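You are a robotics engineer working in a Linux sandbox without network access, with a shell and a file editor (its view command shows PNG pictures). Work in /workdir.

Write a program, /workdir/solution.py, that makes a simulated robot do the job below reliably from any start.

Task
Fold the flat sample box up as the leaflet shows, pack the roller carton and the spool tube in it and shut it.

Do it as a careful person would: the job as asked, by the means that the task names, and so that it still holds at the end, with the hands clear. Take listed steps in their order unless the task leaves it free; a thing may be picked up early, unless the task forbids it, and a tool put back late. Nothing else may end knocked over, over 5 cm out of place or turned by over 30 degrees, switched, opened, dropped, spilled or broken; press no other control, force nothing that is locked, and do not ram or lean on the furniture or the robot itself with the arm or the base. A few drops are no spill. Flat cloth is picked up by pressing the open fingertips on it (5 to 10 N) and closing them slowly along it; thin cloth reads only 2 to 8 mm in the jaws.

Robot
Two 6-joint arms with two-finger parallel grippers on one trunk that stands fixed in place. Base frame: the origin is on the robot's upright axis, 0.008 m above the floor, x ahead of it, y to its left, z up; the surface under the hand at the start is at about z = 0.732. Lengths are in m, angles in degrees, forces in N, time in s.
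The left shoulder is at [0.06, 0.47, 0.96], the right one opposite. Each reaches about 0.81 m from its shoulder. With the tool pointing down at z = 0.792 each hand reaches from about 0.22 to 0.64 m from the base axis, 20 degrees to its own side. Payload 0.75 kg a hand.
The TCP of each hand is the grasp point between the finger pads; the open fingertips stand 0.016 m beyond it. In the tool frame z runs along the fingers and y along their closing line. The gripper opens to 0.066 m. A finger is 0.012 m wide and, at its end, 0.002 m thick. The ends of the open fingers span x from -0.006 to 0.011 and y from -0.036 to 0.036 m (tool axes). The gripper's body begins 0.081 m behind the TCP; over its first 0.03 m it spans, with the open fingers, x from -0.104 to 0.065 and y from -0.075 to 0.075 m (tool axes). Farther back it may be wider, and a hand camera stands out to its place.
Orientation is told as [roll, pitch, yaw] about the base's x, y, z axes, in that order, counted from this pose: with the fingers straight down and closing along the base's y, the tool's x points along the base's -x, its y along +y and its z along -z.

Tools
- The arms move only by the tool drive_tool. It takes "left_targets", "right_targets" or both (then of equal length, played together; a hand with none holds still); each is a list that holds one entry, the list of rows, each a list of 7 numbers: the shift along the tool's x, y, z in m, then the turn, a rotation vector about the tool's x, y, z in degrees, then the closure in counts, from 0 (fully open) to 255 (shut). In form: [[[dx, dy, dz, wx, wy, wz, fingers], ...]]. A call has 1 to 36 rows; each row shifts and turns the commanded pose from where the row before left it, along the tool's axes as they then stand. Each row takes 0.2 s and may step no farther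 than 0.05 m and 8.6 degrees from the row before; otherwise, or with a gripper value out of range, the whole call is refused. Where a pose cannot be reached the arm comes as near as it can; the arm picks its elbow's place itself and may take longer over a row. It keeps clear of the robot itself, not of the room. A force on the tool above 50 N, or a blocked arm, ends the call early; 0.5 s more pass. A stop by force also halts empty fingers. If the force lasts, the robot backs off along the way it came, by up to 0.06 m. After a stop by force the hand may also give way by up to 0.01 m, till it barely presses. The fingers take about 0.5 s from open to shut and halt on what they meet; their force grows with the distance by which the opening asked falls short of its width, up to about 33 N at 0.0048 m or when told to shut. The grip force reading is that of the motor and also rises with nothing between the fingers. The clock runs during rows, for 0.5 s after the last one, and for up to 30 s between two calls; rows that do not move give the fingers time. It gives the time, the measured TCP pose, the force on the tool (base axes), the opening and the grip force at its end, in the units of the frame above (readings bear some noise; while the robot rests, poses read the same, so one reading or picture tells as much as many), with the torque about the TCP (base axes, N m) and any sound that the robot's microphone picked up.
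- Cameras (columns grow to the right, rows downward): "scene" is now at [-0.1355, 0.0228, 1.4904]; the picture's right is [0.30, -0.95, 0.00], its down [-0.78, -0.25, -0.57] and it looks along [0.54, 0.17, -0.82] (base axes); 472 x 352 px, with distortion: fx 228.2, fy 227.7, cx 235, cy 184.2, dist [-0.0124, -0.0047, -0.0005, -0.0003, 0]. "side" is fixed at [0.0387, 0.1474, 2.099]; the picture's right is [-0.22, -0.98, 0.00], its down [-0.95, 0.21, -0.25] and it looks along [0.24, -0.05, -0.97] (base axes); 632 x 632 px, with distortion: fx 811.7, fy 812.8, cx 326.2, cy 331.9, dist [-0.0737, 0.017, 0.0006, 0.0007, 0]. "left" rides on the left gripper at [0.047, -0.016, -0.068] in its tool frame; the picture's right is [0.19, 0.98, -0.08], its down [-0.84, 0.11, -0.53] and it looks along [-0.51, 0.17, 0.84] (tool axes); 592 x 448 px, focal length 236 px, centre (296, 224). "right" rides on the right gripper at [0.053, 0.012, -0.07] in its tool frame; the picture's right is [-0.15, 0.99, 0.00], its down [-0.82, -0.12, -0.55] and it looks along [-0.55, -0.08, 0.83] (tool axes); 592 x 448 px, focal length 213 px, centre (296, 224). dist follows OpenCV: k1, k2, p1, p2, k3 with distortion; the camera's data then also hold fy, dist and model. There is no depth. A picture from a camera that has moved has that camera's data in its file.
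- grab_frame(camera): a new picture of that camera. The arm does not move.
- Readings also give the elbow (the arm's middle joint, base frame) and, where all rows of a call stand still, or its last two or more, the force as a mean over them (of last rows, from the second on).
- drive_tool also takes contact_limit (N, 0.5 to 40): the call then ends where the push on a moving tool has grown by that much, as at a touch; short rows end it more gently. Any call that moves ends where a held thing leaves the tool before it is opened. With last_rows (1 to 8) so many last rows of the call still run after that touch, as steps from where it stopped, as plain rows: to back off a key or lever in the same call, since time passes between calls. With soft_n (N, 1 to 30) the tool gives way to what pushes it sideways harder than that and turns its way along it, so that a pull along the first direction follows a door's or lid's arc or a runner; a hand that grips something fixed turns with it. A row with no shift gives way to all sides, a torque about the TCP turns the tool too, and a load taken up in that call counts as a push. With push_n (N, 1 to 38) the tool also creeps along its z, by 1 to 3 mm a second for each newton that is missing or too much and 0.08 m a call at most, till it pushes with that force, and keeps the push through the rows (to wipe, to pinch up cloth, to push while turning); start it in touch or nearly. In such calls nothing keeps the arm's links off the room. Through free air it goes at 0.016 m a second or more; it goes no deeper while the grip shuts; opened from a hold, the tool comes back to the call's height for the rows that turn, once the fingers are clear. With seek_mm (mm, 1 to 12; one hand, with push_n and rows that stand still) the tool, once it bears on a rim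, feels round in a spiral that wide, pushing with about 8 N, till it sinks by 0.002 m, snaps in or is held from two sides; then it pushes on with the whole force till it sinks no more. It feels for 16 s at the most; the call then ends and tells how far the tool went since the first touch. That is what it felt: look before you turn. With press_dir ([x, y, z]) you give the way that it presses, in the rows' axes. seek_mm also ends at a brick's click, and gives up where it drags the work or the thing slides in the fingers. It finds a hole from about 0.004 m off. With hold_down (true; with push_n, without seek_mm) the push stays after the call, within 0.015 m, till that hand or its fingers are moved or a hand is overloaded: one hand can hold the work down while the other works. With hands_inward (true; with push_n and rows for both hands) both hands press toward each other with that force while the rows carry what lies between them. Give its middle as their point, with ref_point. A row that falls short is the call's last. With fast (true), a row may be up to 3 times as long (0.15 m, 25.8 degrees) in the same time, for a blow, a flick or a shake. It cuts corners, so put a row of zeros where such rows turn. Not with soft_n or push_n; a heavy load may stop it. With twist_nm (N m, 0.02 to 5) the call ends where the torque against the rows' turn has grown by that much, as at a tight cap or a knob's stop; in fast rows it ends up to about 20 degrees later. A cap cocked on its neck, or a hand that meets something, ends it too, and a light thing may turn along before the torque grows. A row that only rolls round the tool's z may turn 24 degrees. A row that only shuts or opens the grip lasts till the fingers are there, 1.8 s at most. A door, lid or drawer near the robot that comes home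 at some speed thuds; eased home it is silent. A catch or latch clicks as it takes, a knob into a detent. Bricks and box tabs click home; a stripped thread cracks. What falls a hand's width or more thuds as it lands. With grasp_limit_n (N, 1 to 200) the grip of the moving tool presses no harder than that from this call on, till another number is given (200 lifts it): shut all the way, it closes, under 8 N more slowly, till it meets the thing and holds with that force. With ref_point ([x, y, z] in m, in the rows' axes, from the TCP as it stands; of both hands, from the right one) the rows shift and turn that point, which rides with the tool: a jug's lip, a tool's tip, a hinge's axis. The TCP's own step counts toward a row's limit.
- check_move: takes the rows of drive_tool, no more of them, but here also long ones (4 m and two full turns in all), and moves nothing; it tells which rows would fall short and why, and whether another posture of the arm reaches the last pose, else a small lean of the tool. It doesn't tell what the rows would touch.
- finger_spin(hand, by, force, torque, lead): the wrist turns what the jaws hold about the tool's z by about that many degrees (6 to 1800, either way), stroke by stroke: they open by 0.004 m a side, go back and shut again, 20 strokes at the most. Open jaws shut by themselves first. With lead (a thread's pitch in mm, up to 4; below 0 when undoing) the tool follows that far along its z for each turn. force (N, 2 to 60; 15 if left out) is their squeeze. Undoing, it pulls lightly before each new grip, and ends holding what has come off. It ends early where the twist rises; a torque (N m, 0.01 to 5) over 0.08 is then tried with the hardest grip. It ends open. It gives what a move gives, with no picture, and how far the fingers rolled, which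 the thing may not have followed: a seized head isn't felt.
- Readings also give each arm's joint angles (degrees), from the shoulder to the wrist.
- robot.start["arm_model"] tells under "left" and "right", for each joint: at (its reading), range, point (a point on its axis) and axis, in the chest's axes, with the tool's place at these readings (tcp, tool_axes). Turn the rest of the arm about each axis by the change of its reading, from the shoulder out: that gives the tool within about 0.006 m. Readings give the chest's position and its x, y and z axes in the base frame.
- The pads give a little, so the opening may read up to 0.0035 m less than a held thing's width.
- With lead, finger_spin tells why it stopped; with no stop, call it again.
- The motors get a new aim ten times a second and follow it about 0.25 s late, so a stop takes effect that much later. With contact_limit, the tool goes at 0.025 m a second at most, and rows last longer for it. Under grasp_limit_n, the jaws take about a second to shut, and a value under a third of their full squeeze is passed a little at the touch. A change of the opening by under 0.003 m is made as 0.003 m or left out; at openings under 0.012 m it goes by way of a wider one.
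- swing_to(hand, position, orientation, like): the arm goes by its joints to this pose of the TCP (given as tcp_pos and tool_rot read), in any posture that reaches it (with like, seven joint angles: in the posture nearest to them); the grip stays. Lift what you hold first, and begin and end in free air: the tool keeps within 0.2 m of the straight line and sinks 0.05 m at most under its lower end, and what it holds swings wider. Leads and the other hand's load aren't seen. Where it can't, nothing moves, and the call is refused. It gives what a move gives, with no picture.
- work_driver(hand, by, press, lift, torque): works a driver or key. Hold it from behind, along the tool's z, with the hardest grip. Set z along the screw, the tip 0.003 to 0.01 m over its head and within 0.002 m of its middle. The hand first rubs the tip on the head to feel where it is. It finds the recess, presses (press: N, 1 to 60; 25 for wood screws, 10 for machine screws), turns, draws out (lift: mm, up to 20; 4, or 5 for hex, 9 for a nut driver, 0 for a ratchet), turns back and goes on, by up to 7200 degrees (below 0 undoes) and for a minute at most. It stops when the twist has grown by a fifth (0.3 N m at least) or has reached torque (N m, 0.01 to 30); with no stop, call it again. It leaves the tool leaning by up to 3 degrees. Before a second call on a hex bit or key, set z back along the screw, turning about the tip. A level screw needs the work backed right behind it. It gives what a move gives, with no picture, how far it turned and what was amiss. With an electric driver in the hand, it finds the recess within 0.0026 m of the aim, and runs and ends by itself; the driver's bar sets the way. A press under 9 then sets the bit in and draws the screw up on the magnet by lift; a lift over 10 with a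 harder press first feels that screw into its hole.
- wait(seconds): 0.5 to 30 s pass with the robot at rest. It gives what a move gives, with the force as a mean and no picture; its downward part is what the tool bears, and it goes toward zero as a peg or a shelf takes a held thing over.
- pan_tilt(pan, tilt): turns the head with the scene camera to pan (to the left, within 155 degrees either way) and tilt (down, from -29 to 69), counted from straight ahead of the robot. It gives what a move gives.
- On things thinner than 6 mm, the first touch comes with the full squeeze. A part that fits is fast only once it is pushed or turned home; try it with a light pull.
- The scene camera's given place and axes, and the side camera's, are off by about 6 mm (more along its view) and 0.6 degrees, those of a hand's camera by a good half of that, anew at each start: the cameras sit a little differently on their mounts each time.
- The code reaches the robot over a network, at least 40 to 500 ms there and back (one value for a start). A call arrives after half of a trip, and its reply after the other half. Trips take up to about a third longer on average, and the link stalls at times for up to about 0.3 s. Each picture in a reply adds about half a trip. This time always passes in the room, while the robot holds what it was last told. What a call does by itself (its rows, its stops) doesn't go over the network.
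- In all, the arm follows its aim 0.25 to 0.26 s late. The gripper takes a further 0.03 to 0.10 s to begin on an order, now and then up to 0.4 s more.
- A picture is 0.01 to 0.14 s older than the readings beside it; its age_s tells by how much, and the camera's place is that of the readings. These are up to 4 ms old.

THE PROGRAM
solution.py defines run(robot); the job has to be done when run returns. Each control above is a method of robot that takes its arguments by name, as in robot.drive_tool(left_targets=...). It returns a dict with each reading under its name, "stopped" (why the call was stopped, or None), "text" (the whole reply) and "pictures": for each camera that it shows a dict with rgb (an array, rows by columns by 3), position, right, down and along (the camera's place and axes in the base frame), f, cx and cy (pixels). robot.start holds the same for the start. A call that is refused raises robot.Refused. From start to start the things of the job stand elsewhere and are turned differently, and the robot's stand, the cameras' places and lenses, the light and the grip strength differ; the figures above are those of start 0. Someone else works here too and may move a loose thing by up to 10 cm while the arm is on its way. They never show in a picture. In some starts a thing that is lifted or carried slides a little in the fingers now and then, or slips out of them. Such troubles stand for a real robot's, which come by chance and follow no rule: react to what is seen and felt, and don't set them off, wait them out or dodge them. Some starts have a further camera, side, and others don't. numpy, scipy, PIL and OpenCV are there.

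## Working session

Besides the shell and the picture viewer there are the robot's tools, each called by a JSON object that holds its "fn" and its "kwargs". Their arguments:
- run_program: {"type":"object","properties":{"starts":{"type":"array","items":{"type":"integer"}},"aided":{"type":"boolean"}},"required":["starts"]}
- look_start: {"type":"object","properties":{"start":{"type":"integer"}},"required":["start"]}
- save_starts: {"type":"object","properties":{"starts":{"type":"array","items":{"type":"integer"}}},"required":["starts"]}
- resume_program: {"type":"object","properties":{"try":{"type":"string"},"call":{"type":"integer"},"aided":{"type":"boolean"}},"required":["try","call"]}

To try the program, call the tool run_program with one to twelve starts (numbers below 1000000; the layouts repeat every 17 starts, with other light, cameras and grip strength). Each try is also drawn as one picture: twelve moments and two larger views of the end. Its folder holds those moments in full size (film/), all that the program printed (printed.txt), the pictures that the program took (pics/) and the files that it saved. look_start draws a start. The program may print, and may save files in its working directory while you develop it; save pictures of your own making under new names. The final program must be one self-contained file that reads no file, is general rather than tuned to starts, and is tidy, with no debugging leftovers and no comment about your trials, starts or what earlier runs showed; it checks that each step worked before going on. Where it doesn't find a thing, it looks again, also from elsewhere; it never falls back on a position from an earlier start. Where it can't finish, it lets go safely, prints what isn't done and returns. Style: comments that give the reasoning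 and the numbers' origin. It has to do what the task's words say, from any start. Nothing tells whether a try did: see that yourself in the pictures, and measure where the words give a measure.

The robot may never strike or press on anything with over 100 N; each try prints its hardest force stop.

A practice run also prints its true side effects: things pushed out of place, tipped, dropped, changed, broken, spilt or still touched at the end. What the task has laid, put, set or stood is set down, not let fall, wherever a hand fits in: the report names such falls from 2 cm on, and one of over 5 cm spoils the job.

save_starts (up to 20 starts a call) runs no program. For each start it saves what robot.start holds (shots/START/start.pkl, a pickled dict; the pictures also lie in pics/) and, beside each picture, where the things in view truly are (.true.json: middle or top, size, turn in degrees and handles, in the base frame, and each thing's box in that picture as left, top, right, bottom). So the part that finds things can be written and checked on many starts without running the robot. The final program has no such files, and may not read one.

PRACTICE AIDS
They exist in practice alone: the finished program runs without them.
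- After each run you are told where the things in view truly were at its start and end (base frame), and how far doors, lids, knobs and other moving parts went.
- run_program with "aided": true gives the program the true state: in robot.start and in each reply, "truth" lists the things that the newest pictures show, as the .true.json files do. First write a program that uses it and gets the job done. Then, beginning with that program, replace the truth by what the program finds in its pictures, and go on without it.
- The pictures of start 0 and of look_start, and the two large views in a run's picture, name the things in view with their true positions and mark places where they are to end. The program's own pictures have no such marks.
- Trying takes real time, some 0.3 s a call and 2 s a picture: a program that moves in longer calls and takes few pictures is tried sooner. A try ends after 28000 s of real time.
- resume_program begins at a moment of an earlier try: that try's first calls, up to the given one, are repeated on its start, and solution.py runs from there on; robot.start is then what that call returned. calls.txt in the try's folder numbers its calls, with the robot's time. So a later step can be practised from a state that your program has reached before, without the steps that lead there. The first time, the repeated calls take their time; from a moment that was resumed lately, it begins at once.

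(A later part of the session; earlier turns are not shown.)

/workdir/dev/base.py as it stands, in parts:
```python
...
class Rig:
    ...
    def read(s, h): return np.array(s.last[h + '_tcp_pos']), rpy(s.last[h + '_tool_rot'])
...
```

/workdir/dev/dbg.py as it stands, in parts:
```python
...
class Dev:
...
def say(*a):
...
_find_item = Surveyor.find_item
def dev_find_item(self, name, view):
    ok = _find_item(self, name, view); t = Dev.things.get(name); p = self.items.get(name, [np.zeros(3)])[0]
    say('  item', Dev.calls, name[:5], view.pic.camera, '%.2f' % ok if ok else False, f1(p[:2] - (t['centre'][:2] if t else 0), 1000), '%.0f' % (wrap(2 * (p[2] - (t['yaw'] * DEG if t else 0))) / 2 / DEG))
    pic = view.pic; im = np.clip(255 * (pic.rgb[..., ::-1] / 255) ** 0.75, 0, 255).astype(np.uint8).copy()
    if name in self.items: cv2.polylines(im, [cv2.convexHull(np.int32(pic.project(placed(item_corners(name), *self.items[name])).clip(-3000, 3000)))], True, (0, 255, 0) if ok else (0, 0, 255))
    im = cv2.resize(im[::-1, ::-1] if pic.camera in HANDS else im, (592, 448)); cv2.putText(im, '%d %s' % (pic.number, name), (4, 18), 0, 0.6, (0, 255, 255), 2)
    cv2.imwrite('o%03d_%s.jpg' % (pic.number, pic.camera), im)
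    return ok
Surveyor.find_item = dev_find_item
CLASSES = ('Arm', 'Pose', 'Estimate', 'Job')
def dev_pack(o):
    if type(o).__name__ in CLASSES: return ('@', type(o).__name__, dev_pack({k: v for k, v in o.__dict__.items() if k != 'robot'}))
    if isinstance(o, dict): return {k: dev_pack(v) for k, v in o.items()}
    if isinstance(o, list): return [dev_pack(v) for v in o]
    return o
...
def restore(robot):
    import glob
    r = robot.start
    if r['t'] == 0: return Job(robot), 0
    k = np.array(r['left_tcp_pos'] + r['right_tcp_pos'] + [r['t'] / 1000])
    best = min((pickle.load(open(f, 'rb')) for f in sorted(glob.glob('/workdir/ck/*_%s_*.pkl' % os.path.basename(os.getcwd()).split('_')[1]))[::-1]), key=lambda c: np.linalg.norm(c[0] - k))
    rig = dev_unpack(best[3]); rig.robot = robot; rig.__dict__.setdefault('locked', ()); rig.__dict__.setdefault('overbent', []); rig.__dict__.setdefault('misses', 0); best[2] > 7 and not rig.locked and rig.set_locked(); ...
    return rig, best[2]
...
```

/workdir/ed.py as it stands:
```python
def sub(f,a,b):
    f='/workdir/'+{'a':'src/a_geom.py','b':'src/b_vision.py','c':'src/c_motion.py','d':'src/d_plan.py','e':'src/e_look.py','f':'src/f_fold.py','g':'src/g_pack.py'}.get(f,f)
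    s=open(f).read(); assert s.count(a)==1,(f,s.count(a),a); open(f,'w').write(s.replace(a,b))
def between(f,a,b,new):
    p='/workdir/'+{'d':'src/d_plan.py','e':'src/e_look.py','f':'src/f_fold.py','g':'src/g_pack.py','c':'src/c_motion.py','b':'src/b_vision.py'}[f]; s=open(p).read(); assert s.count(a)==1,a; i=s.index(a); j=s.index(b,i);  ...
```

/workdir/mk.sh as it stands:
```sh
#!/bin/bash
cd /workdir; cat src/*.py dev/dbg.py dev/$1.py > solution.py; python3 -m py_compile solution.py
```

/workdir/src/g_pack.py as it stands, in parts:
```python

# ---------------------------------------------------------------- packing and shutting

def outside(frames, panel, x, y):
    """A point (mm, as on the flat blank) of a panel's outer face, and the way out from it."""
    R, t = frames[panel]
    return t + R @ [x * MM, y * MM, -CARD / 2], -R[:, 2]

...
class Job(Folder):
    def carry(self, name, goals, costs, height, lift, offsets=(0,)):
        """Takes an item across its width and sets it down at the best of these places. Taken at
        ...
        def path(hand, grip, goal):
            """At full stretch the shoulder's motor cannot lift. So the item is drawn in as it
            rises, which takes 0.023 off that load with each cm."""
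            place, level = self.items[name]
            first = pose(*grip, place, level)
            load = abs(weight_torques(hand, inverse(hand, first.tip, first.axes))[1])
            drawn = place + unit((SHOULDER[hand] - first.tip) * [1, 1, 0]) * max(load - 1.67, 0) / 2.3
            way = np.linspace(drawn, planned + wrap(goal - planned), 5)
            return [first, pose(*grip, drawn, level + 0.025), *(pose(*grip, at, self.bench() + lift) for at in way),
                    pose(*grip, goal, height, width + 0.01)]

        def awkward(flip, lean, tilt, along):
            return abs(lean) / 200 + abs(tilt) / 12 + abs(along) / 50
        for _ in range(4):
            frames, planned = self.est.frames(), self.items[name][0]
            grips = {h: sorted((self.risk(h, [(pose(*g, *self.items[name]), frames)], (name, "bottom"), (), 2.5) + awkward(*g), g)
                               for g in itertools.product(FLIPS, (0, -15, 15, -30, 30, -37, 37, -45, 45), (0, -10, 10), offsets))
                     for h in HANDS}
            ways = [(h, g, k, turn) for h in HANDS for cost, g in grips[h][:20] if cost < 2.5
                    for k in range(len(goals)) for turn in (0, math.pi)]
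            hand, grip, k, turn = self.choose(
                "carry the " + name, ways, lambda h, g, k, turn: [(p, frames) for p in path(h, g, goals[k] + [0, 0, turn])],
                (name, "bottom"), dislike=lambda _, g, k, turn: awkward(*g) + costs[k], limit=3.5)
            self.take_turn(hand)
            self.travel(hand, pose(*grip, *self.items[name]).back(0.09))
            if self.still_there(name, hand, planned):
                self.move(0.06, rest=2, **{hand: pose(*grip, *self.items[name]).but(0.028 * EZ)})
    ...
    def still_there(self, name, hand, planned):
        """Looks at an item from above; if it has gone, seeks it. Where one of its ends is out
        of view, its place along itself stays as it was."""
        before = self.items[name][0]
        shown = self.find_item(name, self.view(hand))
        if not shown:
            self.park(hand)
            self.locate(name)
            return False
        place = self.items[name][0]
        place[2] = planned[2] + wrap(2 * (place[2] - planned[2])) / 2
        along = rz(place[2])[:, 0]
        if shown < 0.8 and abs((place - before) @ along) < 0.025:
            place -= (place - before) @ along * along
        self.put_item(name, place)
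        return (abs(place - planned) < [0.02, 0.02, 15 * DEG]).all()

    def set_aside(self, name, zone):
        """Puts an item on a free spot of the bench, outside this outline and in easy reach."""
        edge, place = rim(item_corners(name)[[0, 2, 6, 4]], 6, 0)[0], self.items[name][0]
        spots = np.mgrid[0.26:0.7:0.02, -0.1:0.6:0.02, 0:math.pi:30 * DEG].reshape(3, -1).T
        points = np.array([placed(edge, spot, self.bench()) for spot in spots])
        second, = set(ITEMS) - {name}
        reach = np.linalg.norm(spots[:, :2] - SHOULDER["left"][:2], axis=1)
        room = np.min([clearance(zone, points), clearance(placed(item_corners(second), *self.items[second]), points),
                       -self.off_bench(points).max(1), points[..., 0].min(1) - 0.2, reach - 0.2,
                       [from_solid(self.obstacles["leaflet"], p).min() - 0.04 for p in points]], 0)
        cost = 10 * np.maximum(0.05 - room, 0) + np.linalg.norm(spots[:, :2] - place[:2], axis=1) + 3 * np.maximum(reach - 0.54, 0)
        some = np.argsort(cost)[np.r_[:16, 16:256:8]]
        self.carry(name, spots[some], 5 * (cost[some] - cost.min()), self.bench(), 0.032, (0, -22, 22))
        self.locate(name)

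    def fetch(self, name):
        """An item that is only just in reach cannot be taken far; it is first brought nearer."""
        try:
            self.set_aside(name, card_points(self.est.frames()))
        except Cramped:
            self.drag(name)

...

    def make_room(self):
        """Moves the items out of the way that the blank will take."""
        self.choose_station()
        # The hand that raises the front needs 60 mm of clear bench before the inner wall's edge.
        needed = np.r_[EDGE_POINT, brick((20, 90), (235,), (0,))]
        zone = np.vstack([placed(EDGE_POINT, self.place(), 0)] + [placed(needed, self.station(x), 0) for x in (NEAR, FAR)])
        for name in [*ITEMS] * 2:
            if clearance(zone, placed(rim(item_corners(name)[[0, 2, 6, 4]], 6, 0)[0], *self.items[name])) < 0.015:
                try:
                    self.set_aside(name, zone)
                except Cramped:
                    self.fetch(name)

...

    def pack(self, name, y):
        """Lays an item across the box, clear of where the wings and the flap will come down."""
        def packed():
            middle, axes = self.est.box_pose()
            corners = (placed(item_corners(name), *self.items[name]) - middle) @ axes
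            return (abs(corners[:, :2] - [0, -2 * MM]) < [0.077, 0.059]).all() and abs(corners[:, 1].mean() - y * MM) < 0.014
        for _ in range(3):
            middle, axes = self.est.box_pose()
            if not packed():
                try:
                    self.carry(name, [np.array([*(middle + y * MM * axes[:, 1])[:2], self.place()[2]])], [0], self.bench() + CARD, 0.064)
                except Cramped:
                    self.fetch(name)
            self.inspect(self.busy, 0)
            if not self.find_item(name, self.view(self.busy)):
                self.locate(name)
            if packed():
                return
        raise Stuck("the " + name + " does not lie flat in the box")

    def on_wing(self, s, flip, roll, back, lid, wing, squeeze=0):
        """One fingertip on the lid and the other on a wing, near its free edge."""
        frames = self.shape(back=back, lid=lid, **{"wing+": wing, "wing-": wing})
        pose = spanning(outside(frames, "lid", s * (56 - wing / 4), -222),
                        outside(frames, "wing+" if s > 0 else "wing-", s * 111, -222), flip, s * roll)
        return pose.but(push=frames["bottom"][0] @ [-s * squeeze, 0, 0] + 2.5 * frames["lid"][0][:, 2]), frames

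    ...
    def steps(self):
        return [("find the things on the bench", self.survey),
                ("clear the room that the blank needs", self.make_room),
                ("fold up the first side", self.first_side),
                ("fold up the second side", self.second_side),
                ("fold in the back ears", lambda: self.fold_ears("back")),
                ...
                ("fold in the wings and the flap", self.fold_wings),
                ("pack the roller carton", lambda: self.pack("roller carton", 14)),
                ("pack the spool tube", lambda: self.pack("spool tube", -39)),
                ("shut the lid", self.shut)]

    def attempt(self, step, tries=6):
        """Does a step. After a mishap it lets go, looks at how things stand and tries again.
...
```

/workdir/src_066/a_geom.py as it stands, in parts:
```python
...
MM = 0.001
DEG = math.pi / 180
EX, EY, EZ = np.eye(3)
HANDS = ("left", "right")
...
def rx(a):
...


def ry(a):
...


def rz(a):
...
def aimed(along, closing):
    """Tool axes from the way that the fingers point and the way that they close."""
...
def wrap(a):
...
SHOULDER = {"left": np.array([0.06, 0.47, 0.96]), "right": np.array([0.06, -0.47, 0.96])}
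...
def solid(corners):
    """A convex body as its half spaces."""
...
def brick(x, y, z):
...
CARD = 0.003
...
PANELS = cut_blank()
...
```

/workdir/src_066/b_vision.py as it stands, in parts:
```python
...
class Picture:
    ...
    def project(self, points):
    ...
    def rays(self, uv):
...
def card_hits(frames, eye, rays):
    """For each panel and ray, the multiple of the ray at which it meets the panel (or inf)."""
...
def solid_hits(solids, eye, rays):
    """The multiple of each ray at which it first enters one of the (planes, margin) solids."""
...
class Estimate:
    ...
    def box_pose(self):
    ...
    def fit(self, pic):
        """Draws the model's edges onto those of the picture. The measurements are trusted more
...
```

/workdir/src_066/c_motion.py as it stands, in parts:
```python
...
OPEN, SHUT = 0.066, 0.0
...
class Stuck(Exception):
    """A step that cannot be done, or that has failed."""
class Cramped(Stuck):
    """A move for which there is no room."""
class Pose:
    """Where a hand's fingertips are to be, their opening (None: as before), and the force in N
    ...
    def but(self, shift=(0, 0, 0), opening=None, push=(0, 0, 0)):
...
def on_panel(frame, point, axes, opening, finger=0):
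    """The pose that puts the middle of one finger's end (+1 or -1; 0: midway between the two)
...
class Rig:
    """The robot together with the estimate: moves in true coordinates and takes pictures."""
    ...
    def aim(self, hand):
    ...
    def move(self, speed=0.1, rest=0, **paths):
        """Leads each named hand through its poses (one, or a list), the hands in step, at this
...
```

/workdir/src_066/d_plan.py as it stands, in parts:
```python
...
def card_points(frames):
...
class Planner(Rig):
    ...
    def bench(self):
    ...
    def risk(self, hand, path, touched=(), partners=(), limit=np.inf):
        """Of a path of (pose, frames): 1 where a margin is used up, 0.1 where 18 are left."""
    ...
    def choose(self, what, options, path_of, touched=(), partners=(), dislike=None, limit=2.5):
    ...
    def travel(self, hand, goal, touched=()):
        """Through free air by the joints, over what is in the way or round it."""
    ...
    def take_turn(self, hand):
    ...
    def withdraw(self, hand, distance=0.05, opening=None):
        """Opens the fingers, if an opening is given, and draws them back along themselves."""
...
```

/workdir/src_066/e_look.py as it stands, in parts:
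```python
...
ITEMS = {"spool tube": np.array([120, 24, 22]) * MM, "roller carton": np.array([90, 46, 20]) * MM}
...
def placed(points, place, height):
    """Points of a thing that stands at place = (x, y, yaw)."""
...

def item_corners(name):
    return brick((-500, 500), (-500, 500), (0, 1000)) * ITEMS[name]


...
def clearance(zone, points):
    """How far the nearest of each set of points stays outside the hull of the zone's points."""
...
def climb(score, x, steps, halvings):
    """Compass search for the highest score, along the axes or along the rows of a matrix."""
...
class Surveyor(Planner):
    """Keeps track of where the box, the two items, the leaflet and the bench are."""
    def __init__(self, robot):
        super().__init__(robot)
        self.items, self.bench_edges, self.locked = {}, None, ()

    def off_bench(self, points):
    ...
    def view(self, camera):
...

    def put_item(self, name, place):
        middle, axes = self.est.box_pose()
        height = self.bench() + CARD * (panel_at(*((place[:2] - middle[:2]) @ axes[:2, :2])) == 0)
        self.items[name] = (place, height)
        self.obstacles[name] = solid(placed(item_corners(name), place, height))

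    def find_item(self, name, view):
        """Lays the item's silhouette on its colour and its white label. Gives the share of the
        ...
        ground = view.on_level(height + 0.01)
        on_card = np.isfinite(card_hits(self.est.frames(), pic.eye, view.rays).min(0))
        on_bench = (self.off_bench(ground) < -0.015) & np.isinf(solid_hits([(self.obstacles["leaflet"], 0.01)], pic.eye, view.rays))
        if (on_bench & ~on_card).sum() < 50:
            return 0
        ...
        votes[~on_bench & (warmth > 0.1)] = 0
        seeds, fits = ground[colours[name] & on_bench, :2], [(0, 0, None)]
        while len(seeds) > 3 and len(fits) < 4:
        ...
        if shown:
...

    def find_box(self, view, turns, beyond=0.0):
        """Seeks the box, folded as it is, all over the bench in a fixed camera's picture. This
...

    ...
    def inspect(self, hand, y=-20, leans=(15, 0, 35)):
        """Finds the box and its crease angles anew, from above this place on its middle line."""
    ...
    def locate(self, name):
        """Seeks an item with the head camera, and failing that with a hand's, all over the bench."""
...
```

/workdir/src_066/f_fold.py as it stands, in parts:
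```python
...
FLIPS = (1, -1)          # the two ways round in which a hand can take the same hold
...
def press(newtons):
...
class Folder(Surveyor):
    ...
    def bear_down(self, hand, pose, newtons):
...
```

```bash
cd /workdir && cp -r src src_068 && cat > e1.py <<'EOF'
from ed import *
sub('e','''def item_corners(name):
    return brick((-500, 500), (-500, 500), (0, 1000)) * ITEMS[name]
''','''def item_corners(name, roll=0):
    """From the middle of where the item rests, rolled by so many degrees about its length."""
    corners = (brick(*[(-500, 500)] * 3) * ITEMS[name]) @ rx(roll * DEG).T
    return corners - corners[:, 2].min() * EZ
''')
sub('e','''        self.items, self.bench_edges, self.locked = {}, None, ()
''','''        self.items, self.roll = {}, dict.fromkeys(ITEMS, 0)
        self.bench_edges, self.locked = None, ()
''')
sub('e','''    def put_item(self, name, place):
''','''    def corners(self, name):
        return placed(item_corners(name, self.roll[name]), *self.items[name])

    def put_item(self, name, place):
''')
sub('e','solid(placed(item_corners(name), place, height))\n\n    def find_item','solid(self.corners(name))\n\n    def find_item')
sub('e','''        on_card = np.isfinite(card_hits(self.est.frames(), pic.eye, view.rays).min(0))
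        on_bench''','''        to_card = card_hits(self.est.frames(), pic.eye, view.rays).min(0)
        on_card = np.isfinite(to_card)
        on_bench''')
between('e','        seeds, fits = ground[colours[name]','    def find_box','''        # A carton that has fallen may stand on edge or lean on a wall, which shows only from near by.
        rolls = (0, 90, 50, -50) if name == "roller carton" and pic.camera in HANDS else (0,)
        seeds, fits = ground[colours[name] & on_bench, :2], [(0, 0, None, 0)]
        while len(seeds) > 3 and len(fits) < 3 * len(rolls) + 1:
            seed = max(seeds[::1 + len(seeds) // 100], key=lambda s: (np.linalg.norm(seeds - s, axis=1) < 0.04).sum())
            near = np.linalg.norm(ground[:, :2] - seed, axis=1) < 0.15
            fits += [self.fit_item(name, roll, view, view.rays[near], to_card[near], votes[near], seed) for roll in rolls]
            seeds = seeds[np.linalg.norm(seeds - seed, axis=1) > 0.08]
        _, shown, place, roll = max(fits, key=lambda fit: fit[0] * (0.85 if fit[3] else 1))
        if shown:
            self.roll[name] = roll
            self.put_item(name, place)
        return shown

    def fit_item(self, name, roll, view, rays, to_card, votes, seed):
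        """Each ray has two votes: for passing through the item, and for meeting its label there.
        Gives the fit's score, the share in view, the place and the roll."""
        pic, height, corners, size = view.pic, self.bench(), item_corners(name, roll), ITEMS[name]
        planes = solid(item_corners(name) - size[2] / 2 * EZ)

        def covered(place):
            R = rz(place[2]) @ rx(roll * DEG)
            eye, own = (pic.eye - [*place[:2], height + corners[:, 2].mean()]) @ R, rays @ R
            hit = np.flatnonzero(solid_hits([(planes, 0)], eye, own) < to_card)
            face = eye + own[hit] * (math.copysign(size[2] / 2, eye[2]) - eye[2]) / own[hit, 2:]
            return votes[hit, 1 * (abs(face[:, :2]) < size[:2] * [0.43, 0.4]).all(1)]
        starts = [[*placed(np.array([along, 0, 0]), (*seed, turn), 0)[:2], turn]
                  for turn in np.arange(0, 180, 15) * DEG for along in (-0.04, 0, 0.04)]
        starts = sorted(starts + list(self.items.get(name, ())[:1]), key=lambda place: -covered(place).sum())
        place, score = max((climb(lambda p: covered(p).sum(), s, rz(s[2]).T * [[0.012], [0.012], [12 * DEG]], 5) for s in starts[:4]),
                           key=lambda found: found[1])
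        whole = cv2.contourArea(cv2.convexHull(np.float32(pic.project(placed(corners, place, height))))) / view.step ** 2
        score, shown = score / whole, len(covered(place)) / whole
        return (score, shown, place, roll) if shown > 0.36 and score > 0.4 * shown + 0.1 * (1 - shown) else (0, 0, None, 0)

''')
sub('g','''            way = np.linspace(drawn, planned + wrap(goal - planned), 5)
''','''            # The last half of the way is broadside on, so that an item that slips cannot bridge two walls.
            shift, across = planned + wrap(goal - planned) - drawn, rz(goal[2])[:, 1]
            broadside = shift @ across * across
            way = [drawn + k * broadside + min(2 * k, 1) * (shift - broadside) for k in np.linspace(0, 1, 5)]
''')
sub('g','''        for _ in range(4):
            frames, planned =''','''        for _ in range(4):
            if self.roll[name]:
                raise Cramped("the " + name + " stands on edge")
            frames, planned =''')
sub('g','''        before = self.items[name][0]
        shown''','''        before, roll = self.items[name][0], self.roll[name]
        shown''')
sub('g','return (abs(place - planned) < [0.02, 0.02, 15 * DEG]).all()','return bool(roll) == bool(self.roll[name]) and (abs(place - planned) < [0.02, 0.02, 15 * DEG]).all()')
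sub('g','clearance(placed(item_corners(second), *self.items[second]), points)','clearance(self.corners(second), points)')
between('g','    def fetch(self, name):','    def make_room','''    def beyond_walls(self, name):
        """How far an item's middle is outside the walls, once they stand."""
        bottom = placed(PANELS["bottom"][3] @ np.eye(2, 3), self.place(), 0)
        return clearance(bottom, self.items[name][0][None]) if self.locked else np.inf

    def fetch(self, name):
        """An item that is only just in reach cannot be taken far; it is first brought nearer."""
        with contextlib.suppress(Cramped):
            if self.beyond_walls(name) > BESIDE:
                return self.set_aside(name, card_points(self.est.frames()))
        self.drag(name)

    def drag(self, name):
        """An item that cannot be gripped is drawn with the fingertips on its top: out from beside
        a wall, or else nearer. One that stands on edge is drawn sideways, so that it lies down."""
        gap = self.beyond_walls(name)
        sideways = gap < BESIDE or self.roll[name]
        ends, opening, far = ((0,), 0.04, 36) if sideways else ((1, -1), 0.014, 70)

        def pose(hand, flip, lean, end, drawn=0):
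            corners, (along, across, _) = self.corners(name), rz(self.items[name][0][2]).T
            point = corners[corners[:, 2] > corners[:, 2].max() - MM].mean(0) + 0.32 * end * ITEMS[name][0] * along
            back = gap * (self.est.box_pose()[0] - point) if gap < BESIDE else point - SHOULDER[hand]
            back = back @ across * across if sideways else back
            return on_panel((rz(math.atan2(back[1], back[0])), point), (-drawn, 0, 3),
                            ry((drawn / 3 - lean) * DEG) @ aimed(-EZ, flip * EY), opening)
        hand, *way = self.choose("reach the " + name, itertools.product(HANDS, FLIPS, (15, 30, 40, 50), ends),
                                 lambda *way: [(pose(*way, drawn), self.est.frames()) for drawn in (0, far)], (name,),
                                 dislike=lambda hand, *_: 0.2 * (hand != self.busy))
        self.take_turn(hand)
        self.travel(hand, pose(hand, *way).back(0.07).but(opening=OPEN))
        if self.still_there(name, hand, self.items[name][0]):
            self.bear_down(hand, pose(hand, *way), 8)
            self.move(0.04, **{hand: pose(hand, *way, far).but(push=press(8))})
            self.withdraw(hand)
            self.locate(name)

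''')
between('g','    def pack(self, name, y):','    def on_wing','''    def pack(self, name, y):
        """Lays an item across the box, clear of where the wings and the flap will come down. One
        that has slipped out of the fingers is taken up again, wherever it has fallen."""
        for _ in range(4):
            middle, axes = self.est.box_pose()
            goal = np.array([*(middle + y * MM * axes[:, 1])[:2], self.place()[2]])
            try:
                self.carry(name, [goal], [0], self.bench() + CARD, 0.064)
            except Cramped:
                self.fetch(name)
                self.inspect(self.busy, 0)
                continue
            self.inspect(self.busy, 0)
            if not self.find_item(name, self.view(self.busy)):
                self.locate(name)
            middle, axes = self.est.box_pose()
            corners = (self.corners(name) - middle) @ axes / MM
            if (abs(corners - [0, -4, 0]) < [77, 60, 30]).all() and abs(corners[:, 1].mean() - y) < 12:
                return
        raise Stuck("the " + name + " does not lie flat in the box")

''')
sub('g','self.pack("roller carton", 14)','self.pack("roller carton", -30)')
sub('g','self.pack("spool tube", -39)','self.pack("spool tube", 24)')
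sub('g','''packing and shutting

''','''packing and shutting

BESIDE = 0.06            # with its middle this near a wall, an item may leave no room for a finger


''')
sub('dev/dbg.py',"rig.__dict__.setdefault('locked', ());","rig.__dict__.setdefault('locked', ()); rig.__dict__.setdefault('roll', dict.fromkeys(ITEMS, 0));")
sub('dev/dbg.py',"placed(item_corners(name), *self.items[name])","self.corners(name)")
sub('dev/dbg.py',"/ 2 / DEG))\n    pic = view.pic","/ 2 / DEG), 'roll %d(%s)' % (self.roll[name], t and t.get('tilt')), ' '.join('%.2f' % s for s in Dev.scores))\n    pic = view.pic")
sub('dev/dbg.py',"    ok = _find_item(self, name, view);","    Dev.scores = []; ok = _find_item(self, name, view);")
sub('dev/dbg.py',"Surveyor.find_item = dev_find_item\n","Surveyor.find_item = dev_find_item\n_fit_item = Surveyor.fit_item\ndef dev_fit_item(*a):\n    f = _fit_item(*a); Dev.scores.append(f[0]); return f\nSurveyor.fit_item = dev_fit_item\n")
EOF
python3 e1.py && ./mk.sh drop; grep -n "def solid_hits" -A16 src/b_vision.py; grep -n "def card_hits" -A16 src/b_vision.py
```

```text
62:def solid_hits(solids, eye, rays):
63-    """The multiple of each ray at which it first enters one of the (planes, margin) solids."""
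64-    first = np.full(len(rays), np.inf)
65-    for planes, margin in solids:
66-        gap = planes[:, :3] @ eye + planes[:, 3] - margin
67-        if gap.max() < 0:
68-            continue                   # the eye is inside this one
69-        rate = rays @ planes[:, :3].T
70-        k = -gap / np.where(abs(rate) < 1e-12, 1e-12, rate)
71-        enter = np.where(rate < 0, k, 0).max(1)
72-        leave = np.where(rate >= 0, k, np.inf).min(1)
73-        first = np.where(enter < leave, np.minimum(first, enter), first)
74-    return first
75-
76-
77-DECK = solid(brick((-300, 170), (-600, 600), (790, 833)))     # seen in the head camera
78-
50:def card_hits(frames, eye, rays):
51-    """For each panel and ray, the multiple of the ray at which it meets the panel (or inf)."""
52-    hits = np.full((len(NAMES), len(rays)), np.inf)
53-    for number, name in enumerate(NAMES):
54-        R, t = frames[name]
55-        o, d = (eye - t) @ R, rays @ R
56-        k = -o[2] / np.where(abs(d[:, 2]) < 1e-9, 1e-9, d[:, 2])
57-        meets = (k > 0) & (panel_at(o[0] + k * d[:, 0], o[1] + k * d[:, 1]) == number)
58-        hits[number, meets] = k[meets]
59-    return hits
60-
61-
62-def solid_hits(solids, eye, rays):
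63-    """The multiple of each ray at which it first enters one of the (planes, margin) solids."""
64-    first = np.full(len(rays), np.inf)
65-    for planes, margin in solids:
66-        gap = planes[:, :3] @ eye + planes[:, 3] - margin
```

{"fn": "resume_program", "kwargs": {"try": "067_start67", "call": 382, "aided": true}}

```text
start 67: the program ran to its end; ended at 1090 s after 53 calls; force stops 0; side effects: none; picture: runs/069_start67/film.png
truly, at the start (base frame, m): flat sample box middle [0.368, -0.004, 0.751], turned -162.0 degrees; roller carton middle [0.425, 0.213, 0.76], turned 137.0 degrees; flat sample box inside top [0.368, -0.005, 0.753], turned -162.0 degrees; spool tube middle [0.297, 0.218, 0.761], turned -178.0 degrees; flat sample box back wall middle [0.398, -0.097, 0.751], turned to -0.0 degrees (shut 90.0, open 0.0); flat sample box right side middle [0.262, -0.038, 0.751], turned to 0.0 degrees (shut 90.0, open 0.0); flat sample box right back ear middle [0.292, -0.131, 0.751], turned to 0.0 degrees (shut 90.0, open 0.0); flat sample box front wall middle [0.337, 0.09, 0.751], turned to -0.0 degrees (shut 90.0, open 0.0); flat sample box left side middle [0.473, 0.03, 0.751], turned to 0.0 degrees (shut 90.0, open 0.0); flat sample box left back ear middle [0.503, -0.063, 0.751], turned to 0.0 degrees (shut 90.0, open 0.0); flat sample box right front ear middle [0.232, 0.058, 0.751], turned to -0.0 degrees (shut 90.0, open 0.0); flat sample box lid middle [0.426, -0.186, 0.751], turned to 0.0 degrees (shut 90.0, open 0.0); flat sample box wall top middle [0.329, 0.116, 0.751], turned to -0.0 degrees (shut 90.0, open 0.0); flat sample box right lid wing middle [0.332, -0.219, 0.751], turned to 0.0 degrees (shut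 90.0, open 0.0); flat sample box inner wall middle [0.321, 0.142, 0.751], turned to 0.0 degrees (shut 90.0, open 0.0); flat sample box left front ear middle [0.442, 0.125, 0.751], turned to -0.0 degrees (shut 90.0, open 0.0)
truly, at the end (base frame, m): flat sample box middle [0.385, 0.0, 0.751], turned 176.0 degrees; roller carton middle [0.381, -0.028, 0.763], turned 176.0 degrees; flat sample box inside top [0.385, -0.002, 0.753], turned 176.0 degrees; spool tube middle [0.318, 0.307, 0.761], turned -148.0 degrees; flat sample box lid flap middle [0.37, -0.204, 0.902], turned to 50.0 degrees (shut 90.0, open 0.0); flat sample box right lid wing middle [0.287, -0.141, 0.847], turned to 72.3 degrees (shut 90.0, open 0.0); flat sample box lid middle [0.373, -0.158, 0.833], turned to 3.6 degrees (shut 90.0, open 0.0); flat sample box left lid wing middle [0.461, -0.154, 0.847], turned to 72.6 degrees (shut 90.0, open 0.0); flat sample box right back ear middle [0.32, -0.068, 0.776], turned to 86.0 degrees (shut 90.0, open 0.0); flat sample box back wall middle [0.378, -0.092, 0.768], turned to 42.1 degrees (shut 90.0, open 0.0); flat sample box right side middle [0.298, 0.006, 0.776], turned to 89.7 degrees (shut 90.0, open 0.0); flat sample box left back ear middle [0.439, -0.077, 0.775], turned to 86.5 degrees (shut 90.0, open 0.0)
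truly, parts that move: flat sample box back wall turns from 90 (shut) to 0 (open) degrees: -0 at the start, -0 to 42.5 on the way, 42.1 at the end; flat sample box right side turns from 90 (shut) to 0 (open) degrees: 0 at the start, 0 to 89.8 on the way, 89.7 at the end; flat sample box right back ear turns from 90 (shut) to 0 (open) degrees: 0 at the start, 0 to 86.1 on the way, 86 at the end; flat sample box front wall turns from 90 (shut) to 0 (open) degrees: -0 at the start, -0 to 89.4 on the way, 89.4 at the end; flat sample box left side turns from 90 (shut) to 0 (open) degrees: 0 at the start, 0 to 90.2 on the way, 90.2 at the end; flat sample box left back ear turns from 90 (shut) to 0 (open) degrees: 0 at the start, 0 to 86.5 on the way, 86.5 at the end; flat sample box right front ear turns from 90 (shut) to 0 (open) degrees: -0 at the start, -0 to -0 on the way, -0 at the end; flat sample box lid turns from 90 (shut) to 0 (open) degrees: 0 at the start, 0 to 3.7 on the way, 3.6 at the end
DONE
```

```bash
cd /workdir && cat > o.sh <<'EOF'
d=$(ls -d /workdir/runs/${1:-}* | tail -1); echo $d; grep -v "^   fit" $d/out.txt | sed -E 's/ F\[[^]]*\]//' | cut -c1-${2:-130}
EOF
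chmod +x o.sh; ./o.sh
```

```text
/workdir/runs/069_start67
restored 382 10 0.0004
STEP 10 pack the roller carton
  plan carry the roller carton left (1, -15, 0, 0) 0 0 | card=14 0s
383 dr t909 L b[71.1 329.4 89.8] e[0.2 -1.2 -4.4] w65.0 box [385 3 751] -4 t0 back=42 be+=86 be-=86 flap=50 front=89 inner=89 lid=
  item 384 rolle left 1.01 [1.5 -5.3] -1 roll 0(0) 0.93 0.00 0.65 0.62 0.93 0.00 0.65 0.64
385 dr t913 L b[90.4 327.9 33.2] e[0.7 -2.6 -1.4] w65.0   
  item 386 rolle left 1.00 [2.1 -5.5] -1 roll 0(0) 0.91 0.00 0.57 0.53 0.91 0.00 0.58 0.58
387 dr t917 L b[90.8 328.6 4.5] e[0.5 -1.8 -2.1] w65.0   
388 dr t921 L b[91.3 330.1 4.1] e[1.0 -0.3 -2.6] w45.5   
389 dr t923 L b[89.6 330.4 63.8] e[-0.7 -0.0 -6.9] w45.5   
390 dr t928 L b[-2.0 58.7 67.7] e[-2.0 0.7 -3.0] w45.5   
391 dr t929 L b[-0.9 58.0 68.3] e[-0.9 0.0 -2.4] w57.8   
393 dr t931 L b[-0.3 57.0 89.2] e[-0.3 -1.0 -1.5] w57.8   
394 dr t936 L b[0.0 56.4 91.1] e[0.0 -1.6 0.4] w0.0   
MISHAP 395 the held thing left the tool (test) @ pack>carry>drop_move
396 dr t939 L b[-16.7 55.0 155.2] e[1.2 0.2 -3.1] w24.1   
397 sw t940 L b[-19.0 58.7 163.4] e[-1.2 3.9 5.1] w24.1   
398 sw t941 L b[-142.4 450.0 225.4] e[-124.6 395.1 47.1] w24.1   
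399 dr t946 L b[-2.9 28.9 253.2] e[0.1 -0.8 2.5] w66.0   
  plan carry the roller carton left (1, -15, 0, 0) 0 0 | card=14 0s
402 dr t954 L b[-21.5 54.2 95.1] e[-1.0 0.1 -1.5] w66.0   
  item 403 rolle left 1.01 [7.9 -4.0] 1 roll 90(90) 0.40 0.92 0.36 0.37 0.40 0.92 0.37 0.38
  plan reach the roller carton left 1 15 0 |  0s
404 dr t959 L b[2.6 32.8 120.3] e[-2.1 -0.4 1.3] w66.0   
  item 405 rolle left 0.99 [0.4 -3.4] -0 roll 90(90) 0.41 0.83 0.54 0.53 0.00 0.00 0.00 0.00
406 dr t963 L b[-6.3 51.4 48.9] e[-1.7 0.2 -2.4] w39.9   
407 dr t965 L b[-3.9 17.0 47.1] e[-1.9 1.5 -3.6] w40.3   
408 dr t968 L b[-0.7 13.4 100.4] e[1.1 0.6 -0.2] w39.9 box [385 0 751] -4 t0  
409 dr t972 L b[-141.3 447.2 226.8] e[0.1 -1.4 -1.2] w65.0   
  item 410 rolle scene 1.06 [4.6 -2.4] 1 roll 0(180) 1.04
411 dr t977 L b[-5.8 50.0 251.5] e[-2.1 1.0 2.5] w65.0   
  plan carry the roller carton right (1, 15, 0, 0) 0 3.142 | card=2 0s
414 dr t988 L b[-142.1 451.1 226.6] e[-0.2 -1.4 -1.5] w65.0   
415 dr t994 R b[-23.2 14.4 98.7] e[0.9 1.6 3.9] w66.0   
  item 416 rolle right 1.00 [0.9 -4.7] 1 roll 0(180) 1.00 0.84 0.85 0.85 0.00 0.00 0.00 0.00
417 dr t998 R b[-5.3 14.3 39.2] e[-0.9 1.9 3.2] w66.0   
  item 418 rolle right 1.00 [0.9 -4.7] 0 roll 0(180) 1.00 0.78 0.77 0.78 0.00 0.00 0.00 0.00
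419 dr t1001 R b[-4.9 12.9 11.9] e[-0.5 0.5 4.0] w66.0   
420 dr t1005 R b[-4.9 12.6 9.3] e[-0.5 0.2 1.4] w45.5   
421 dr t1007 R b[-4.7 10.7 65.9] e[-0.3 -1.7 -3.0] w45.5   
422 dr t1009 R b[-5.5 -31.0 66.2] e[-2.2 -1.0 -2.7] w45.5   
423 dr t1011 R b[-5.1 -30.8 9.5] e[-1.8 -0.8 1.6] w45.5   
424 dr t1014 R b[-21.8 -29.6 82.2] e[0.7 0.4 2.8] w55.8   
425 dr t1016 R b[-58.9 -27.7 241.5] e[-1.7 0.3 0.7] w65.7   
  item 428 rolle right 1.01 [-0.8 -3.0] -1 roll 0(180) 1.01 0.96 0.91 0.90
429 wa t1022   
CHECKPOINT 11 069_start67 429 t1022
430 dr t1025 R b[-79.5 -42.5 306.3] e[0.4 0.6 1.5] w65.7   
431 sw t1026 R b[-81.0 -44.2 317.6] e[-1.0 -1.2 12.8] w65.7   
432 sw t1028 R b[-160.1 -310.2 224.8] e[-80.2 -267.2 -100.0] w65.7   
433 wa t1059   
434 wa t1089   
DONE 1 back=42 lid=4 flap=50 wing+=73 wing-=72 top=90 inner=89
```

```bash
cd /workdir && cat > dev/drop.py <<'EOF'
Dev.allowed = 14
Dev.drop, Dev.until = eval(open('/workdir/dev/drop.txt').read())
_move = Rig.move
def drop_move(self, speed=0.1, rest=0, **paths):
    hand = 'left' if 'left' in paths else 'right'
    drops = Dev.drop[int(self.est.opening[hand] < 0.035)]
    if drops and speed == 0.1 and paths.get('go_on') == 0 and self.locked and paths[hand][-1].tip[2] > self.bench() + 0.06:
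        x, y, turn = drops.pop(0); say('DROP', x, y, turn)
        o, R = self.est.box_pose(); last = paths[hand][-1]
        tip = o + R @ [x * MM, y * MM, 0]; tip[2] = last.tip[2]
        p = Pose(tip, rz(turn * DEG) @ last.axes, SHUT)
        _move(self, 0.1, 1, **{hand: paths[hand][:3] + [p]})
        _move(self, 0.1, 4, **{hand: p.but(opening=self.est.opening[hand] + 0.012)})
        _move(self, 0.05, 4, **{hand: [p.but(0.02 * EZ, opening=self.aim(hand).opening), p.but(0.02 * EZ, opening=SHUT)]})
        raise Stuck('the held thing left the tool (test)')
    return _move(self, speed, rest, **paths)
Rig.move = drop_move
Job.attempt.__defaults__ = (10,)
EOF
echo "[[(0, 47, 0), (0, 88, 0), (0, 100, 0), (0, 40, 0)], [(0, 60, 0), (0, 52, 0), (0, 82, 0), (0, 71, 0)]], 13" > dev/drop.txt; ./mk.sh drop
```

```text
(no output)
```

{"fn": "resume_program", "kwargs": {"try": "067_start67", "call": 382, "aided": true}}

```text
start 67: the program ran to its end; ended at 1274 s after 143 calls; force stops 0; side effects: roller carton was let fall 4 cm into its place; picture: runs/070_start67/film.png
truly, at the start (base frame, m): flat sample box middle [0.368, -0.004, 0.751], turned -162.0 degrees; roller carton middle [0.425, 0.213, 0.76], turned 137.0 degrees; flat sample box inside top [0.368, -0.005, 0.753], turned -162.0 degrees; spool tube middle [0.297, 0.218, 0.761], turned -178.0 degrees; flat sample box back wall middle [0.398, -0.097, 0.751], turned to -0.0 degrees (shut 90.0, open 0.0); flat sample box right side middle [0.262, -0.038, 0.751], turned to 0.0 degrees (shut 90.0, open 0.0); flat sample box right back ear middle [0.292, -0.131, 0.751], turned to 0.0 degrees (shut 90.0, open 0.0); flat sample box front wall middle [0.337, 0.09, 0.751], turned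 to -0.0 degrees (shut 90.0, open 0.0); flat sample box left side middle [0.473, 0.03, 0.751], turned to 0.0 degrees (shut 90.0, open 0.0); flat sample box left back ear middle [0.503, -0.063, 0.751], turned to 0.0 degrees (shut 90.0, open 0.0); flat sample box right front ear middle [0.232, 0.058, 0.751], turned to -0.0 degrees (shut 90.0, open 0.0); flat sample box lid middle [0.426, -0.186, 0.751], turned to 0.0 degrees (shut 90.0, open 0.0); flat sample box wall top middle [0.329, 0.116, 0.751], turned to -0.0 degrees (shut 90.0, open 0.0); flat sample box right lid wing middle [0.332, -0.219, 0.751], turned to 0.0 degrees (shut 90.0, open 0.0); flat sample box inner wall middle [0.321, 0.142, 0.751], turned to 0.0 degrees (shut 90.0, open 0.0); flat sample box left front ear middle [0.442, 0.125, 0.751], turned to -0.0 degrees (shut 90.0, open 0.0)
truly, at the end (base frame, m): flat sample box middle [0.383, 0.049, 0.751], turned 176.0 degrees; roller carton middle [0.383, 0.148, 0.76], turned 176.0 degrees; flat sample box inside top [0.382, 0.047, 0.753], turned 176.0 degrees; spool tube middle [0.318, 0.307, 0.761], turned -148.0 degrees; flat sample box lid flap middle [0.367, -0.161, 0.896], turned to 49.9 degrees (shut 90.0, open 0.0); flat sample box right lid wing middle [0.284, -0.096, 0.844], turned to 72.2 degrees (shut 90.0, open 0.0); flat sample box lid middle [0.371, -0.112, 0.829], turned to 3.1 degrees (shut 90.0, open 0.0); flat sample box left lid wing middle [0.458, -0.109, 0.844], turned to 72.5 degrees (shut 90.0, open 0.0); flat sample box right back ear middle [0.318, -0.019, 0.776], turned to 85.7 degrees (shut 90.0, open 0.0); flat sample box back wall middle [0.376, -0.043, 0.767], turned to 39.8 degrees (shut 90.0, open 0.0); flat sample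 box wall top middle [0.388, 0.12, 0.8], turned to 85.7 degrees (shut 90.0, open 0.0); flat sample box front wall middle [0.388, 0.123, 0.776], turned to 89.4 degrees (shut 90.0, open 0.0); flat sample box left back ear middle [0.437, -0.028, 0.775], turned to 86.2 degrees (shut 90.0, open 0.0); flat sample box inner wall middle [0.388, 0.116, 0.776], turned to 93.5 degrees (shut 90.0, open 0.0); flat sample box right side middle [0.296, 0.056, 0.776], turned to 89.7 degrees (shut 90.0, open 0.0)
truly, parts that move: flat sample box back wall turns from 90 (shut) to 0 (open) degrees: -0 at the start, -0 to 42.5 on the way, 39.8 at the end; flat sample box right side turns from 90 (shut) to 0 (open) degrees: 0 at the start, 0 to 89.8 on the way, 89.7 at the end; flat sample box right back ear turns from 90 (shut) to 0 (open) degrees: 0 at the start, 0 to 86.1 on the way, 85.7 at the end; flat sample box front wall turns from 90 (shut) to 0 (open) degrees: -0 at the start, -0 to 89.5 on the way, 89.4 at the end; flat sample box left side turns from 90 (shut) to 0 (open) degrees: 0 at the start, 0 to 90.2 on the way, 90.1 at the end; flat sample box left back ear turns from 90 (shut) to 0 (open) degrees: 0 at the start, 0 to 86.5 on the way, 86.2 at the end; flat sample box right front ear turns from 90 (shut) to 0 (open) degrees: -0 at the start, -0 to -0 on the way, -0 at the end; flat sample box lid turns from 90 (shut) to 0 (open) degrees: 0 at the start, 0 to 3.7 on the way, 3.1 at the end
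FAILED 10
```

```bash
cd /workdir && ./o.sh "" 110 | grep -v "^[0-9]* [ds][rw] .* w[0-9.]* *$"
```

```text
/workdir/runs/070_start67
restored 382 10 0.0004
STEP 10 pack the roller carton
  plan carry the roller carton left (1, -15, 0, 0) 0 0 | card=14 0s
383 dr t909 L b[71.0 329.2 90.3] e[0.1 -1.4 -3.9] w65.0 box [385 3 751] -4 t0 back=42 be+=86 be-=86 flap=50 fr
  item 384 rolle left 1.00 [1.2 -5.2] -0 roll 0(0) 0.92 0.00 0.63 0.64 0.92 0.00 0.63 0.65
  item 386 rolle left 1.00 [1.9 -4.6] -0 roll 0(0) 0.92 0.00 0.59 0.53 0.91 0.00 0.59 0.58
DROP 0 47 0
390 dr t927 L b[5.0 154.2 70.4] e[5.0 107.2 -0.3] w21.8 LEFT 12   
MISHAP 393 the held thing left the tool (test) @ pack>carry>drop_move
  plan carry the roller carton left (-1, -15, 0, 0) 0 0 | card=-0 0s
  item 401 rolle left 0.36 [1.2 -5.2] 1 roll 0(0) 0.34 0.00 0.00 0.00
  plan carry the roller carton left (-1, 0, 0, 0) 0 0 | reach=10 0s
  item 403 rolle left 0.89 [1.7 -4.8] -1 roll 0(0) 0.82 0.00 0.54 0.52 0.82 0.00 0.54 0.54
  plan carry the roller carton left (1, -15, 0, 0) 0 0 | card=14 0s
  item 405 rolle left 1.00 [0.4 -4.8] -1 roll 0(0) 0.95 0.00 0.65 0.66 0.95 0.00 0.66 0.66
  item 407 rolle left 1.00 [0.4 -5.3] -1 roll 0(0) 0.92 0.00 0.60 0.55 0.93 0.00 0.60 0.58
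DROP 0 88 0
MISHAP 413 the held thing left the tool (test) @ pack>carry>drop_move
  plan carry the roller carton left (1, -15, 0, 0) 0 0 | card=14 0s
  item 421 rolle left 1.00 [-0.8 -4.2] -0 roll 0(180) 0.98 0.81 0.78 0.80
  plan carry the roller carton left (1, -15, 0, 0) 0 0 | card=10 0s
  item 423 rolle left 1.00 [-0.8 -4.2] -0 roll 0(180) 1.00 0.78 0.84 0.85
  item 425 rolle left 1.00 [-0.8 -4.4] -0 roll 0(180) 0.98 0.35 0.75 0.81
DROP 0 100 0
MISHAP 431 the held thing left the tool (test) @ pack>carry>drop_move
  plan carry the roller carton left (-1, -15, 0, 0) 0 0 | card=-5 0s
  item 439 rolle left 1.00 [0.8 -4.5] -0 roll 0(180) 1.00 0.88 0.87 0.85
  item 441 rolle left 1.00 [0.5 -4.5] -0 roll 0(180) 0.98 0.82 0.84 0.83 0.00 0.00 0.00 0.00
442 dr t1055 L b[-8.0 100.2 5.6] e[-2.6 -0.8 0.7] w66.0 box [393 6 751] -4 t0  
443 dr t1062 L b[-7.4 99.8 5.1] e[-2.0 -1.3 0.2] w55.1 box [393 9 751] -4 t0  
MISHAP 443 the roller carton is not in the fingers @ pack>carry
  plan carry the roller carton left (1, 15, 0, 0) 0 3.142 | card=8 0s
  item 452 rolle left 1.00 [-0.0 -3.6] -0 roll 0(180) 1.00 0.87 0.85 0.84
  item 454 rolle left 1.00 [-0.6 -3.8] -0 roll 0(180) 0.97 0.78 0.83 0.82
456 dr t1098 L b[-8.7 97.4 4.3] e[-0.2 -1.3 -0.6] w55.1 box [392 15 751] -4 t0  
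MISHAP 456 the roller carton is not in the fingers @ pack>carry
  plan carry the roller carton left (1, 15, 0, 0) 0 3.142 | card=4 0s
  item 465 rolle left 1.00 [-1.3 -3.2] -0 roll 0(180) 1.00 0.88 0.88 0.88
  item 467 rolle left 1.00 [-0.6 -3.3] 0 roll 0(180) 1.00 0.79 0.81 0.81
469 dr t1128 L b[-8.9 100.3 5.0] e[-1.3 -0.6 0.0] w55.1 box [390 21 752] -4 t0 inner=92 
MISHAP 469 the roller carton is not in the fingers @ pack>carry
470 dr t1130 L b[-12.1 102.8 5.3] e[-3.2 2.4 -2.2] w55.1 box [387 23 752] -4 t0  
  plan carry the roller carton left (1, 0, 0, 0) 0 3.142 | card=12 0s
  item 478 rolle left 1.00 [-1.3 -3.4] 0 roll 0(180) 0.99 0.86 0.86 0.86
  item 480 rolle left 1.00 [-1.1 -2.5] -0 roll 0(180) 0.94 0.80 0.86 0.86
482 dr t1164 L b[-8.2 98.4 4.4] e[-1.8 -0.1 -0.1] w55.1 box [386 29 752] -4 t0  
MISHAP 482 the roller carton is not in the fingers @ pack>carry
  plan carry the roller carton left (-1, 0, 0, 0) 0 0 | card=11 0s
  item 491 rolle left 1.00 [2.3 -3.2] 0 roll 0(180) 0.94 0.87 0.86 0.86
492 dr t1193 L b[-10.2 97.5 33.0] e[-0.4 -0.7 0.5] w66.0  top=87 
  item 493 rolle left 1.00 [2.3 -3.2] -1 roll 0(180) 0.91 0.86 0.87 0.86 0.00 0.00 0.00 0.00
494 dr t1196 L b[-9.3 97.8 4.9] e[0.5 -0.5 0.4] w66.0 box [384 32 752] -4 t0  
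495 dr t1203 L b[-9.6 97.6 3.0] e[0.1 -0.8 -1.5] w55.1 box [384 36 751] -4 t0  
MISHAP 495 the roller carton is not in the fingers @ pack>carry
  plan carry the roller carton left (1, 0, 0, 0) 0 0 | card=10 0s
  item 504 rolle left 1.00 [0.4 -4.4] -0 roll 0(180) 1.00 0.86 0.87 0.87
  item 506 rolle left 1.00 [-0.9 -2.2] -1 roll 0(180) 0.95 0.78 0.85 0.86
507 dr t1231 L b[-5.8 98.1 6.2] e[-0.6 -1.0 1.7] w66.0 box [383 39 751] -4 t0  
508 dr t1238 L b[-6.1 98.1 4.7] e[-0.9 -1.1 0.2] w55.1 box [383 43 751] -4 t0  
MISHAP 508 the roller carton is not in the fingers @ pack>carry
  plan carry the roller carton left (1, 0, 0, 0) 0 0 | card=9 0s
  item 517 rolle left 1.00 [-0.9 -3.3] -0 roll 0(180) 0.99 0.87 0.86 0.87
  item 519 rolle left 1.00 [-0.5 -3.1] -0 roll 0(180) 0.96 0.78 0.85 0.86
521 dr t1268 L b[-4.3 97.9 6.0] e[0.5 -1.2 1.5] w55.1 box [383 49 751] -4 t0  
MISHAP 521 the roller carton is not in the fingers @ pack>carry
FAILED the roller carton is not in the fingers
```

```bash
cd /workdir && cat > e1.py <<'EOF'
from ed import *
sub('g','''            return abs(lean) / 200 + abs(tilt) / 12 + abs(along) / 50
''','''            return abs(lean) / 200 + abs(tilt) / 12 + abs(along) / 50

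        def taking(hand, grip):
            """The jaws need room both open and shut, or they could take a wall along with the item."""
            poses = [pose(*grip, *self.items[name]), pose(*grip, *self.items[name], width)]
            return self.risk(hand, [(p, frames) for p in poses], (name, "bottom"), (), 2.5) + awkward(*grip)
''')
between('g','            grips = {h: sorted(','            ways = [','''            grips = list(itertools.product(FLIPS, (0, -15, 15, -30, 30, -37, 37, -45, 45), (0, -10, 10), offsets))
            grips = {h: sorted((taking(h, g), g) for g in grips) for h in HANDS}
''')
EOF
python3 e1.py; echo "[[(0, 100, 0), (0, 47, 0), (0, 40, 0)], [(0, 60, 0), (0, 52, 0), (0, 82, 0), (0, 71, 0)]], 13" > dev/drop.txt; sed -i 's/paths\[hand\]\[:3\]/paths[hand][:2]/' dev/drop.py; ./mk.sh drop
```

```text
(no output)
```

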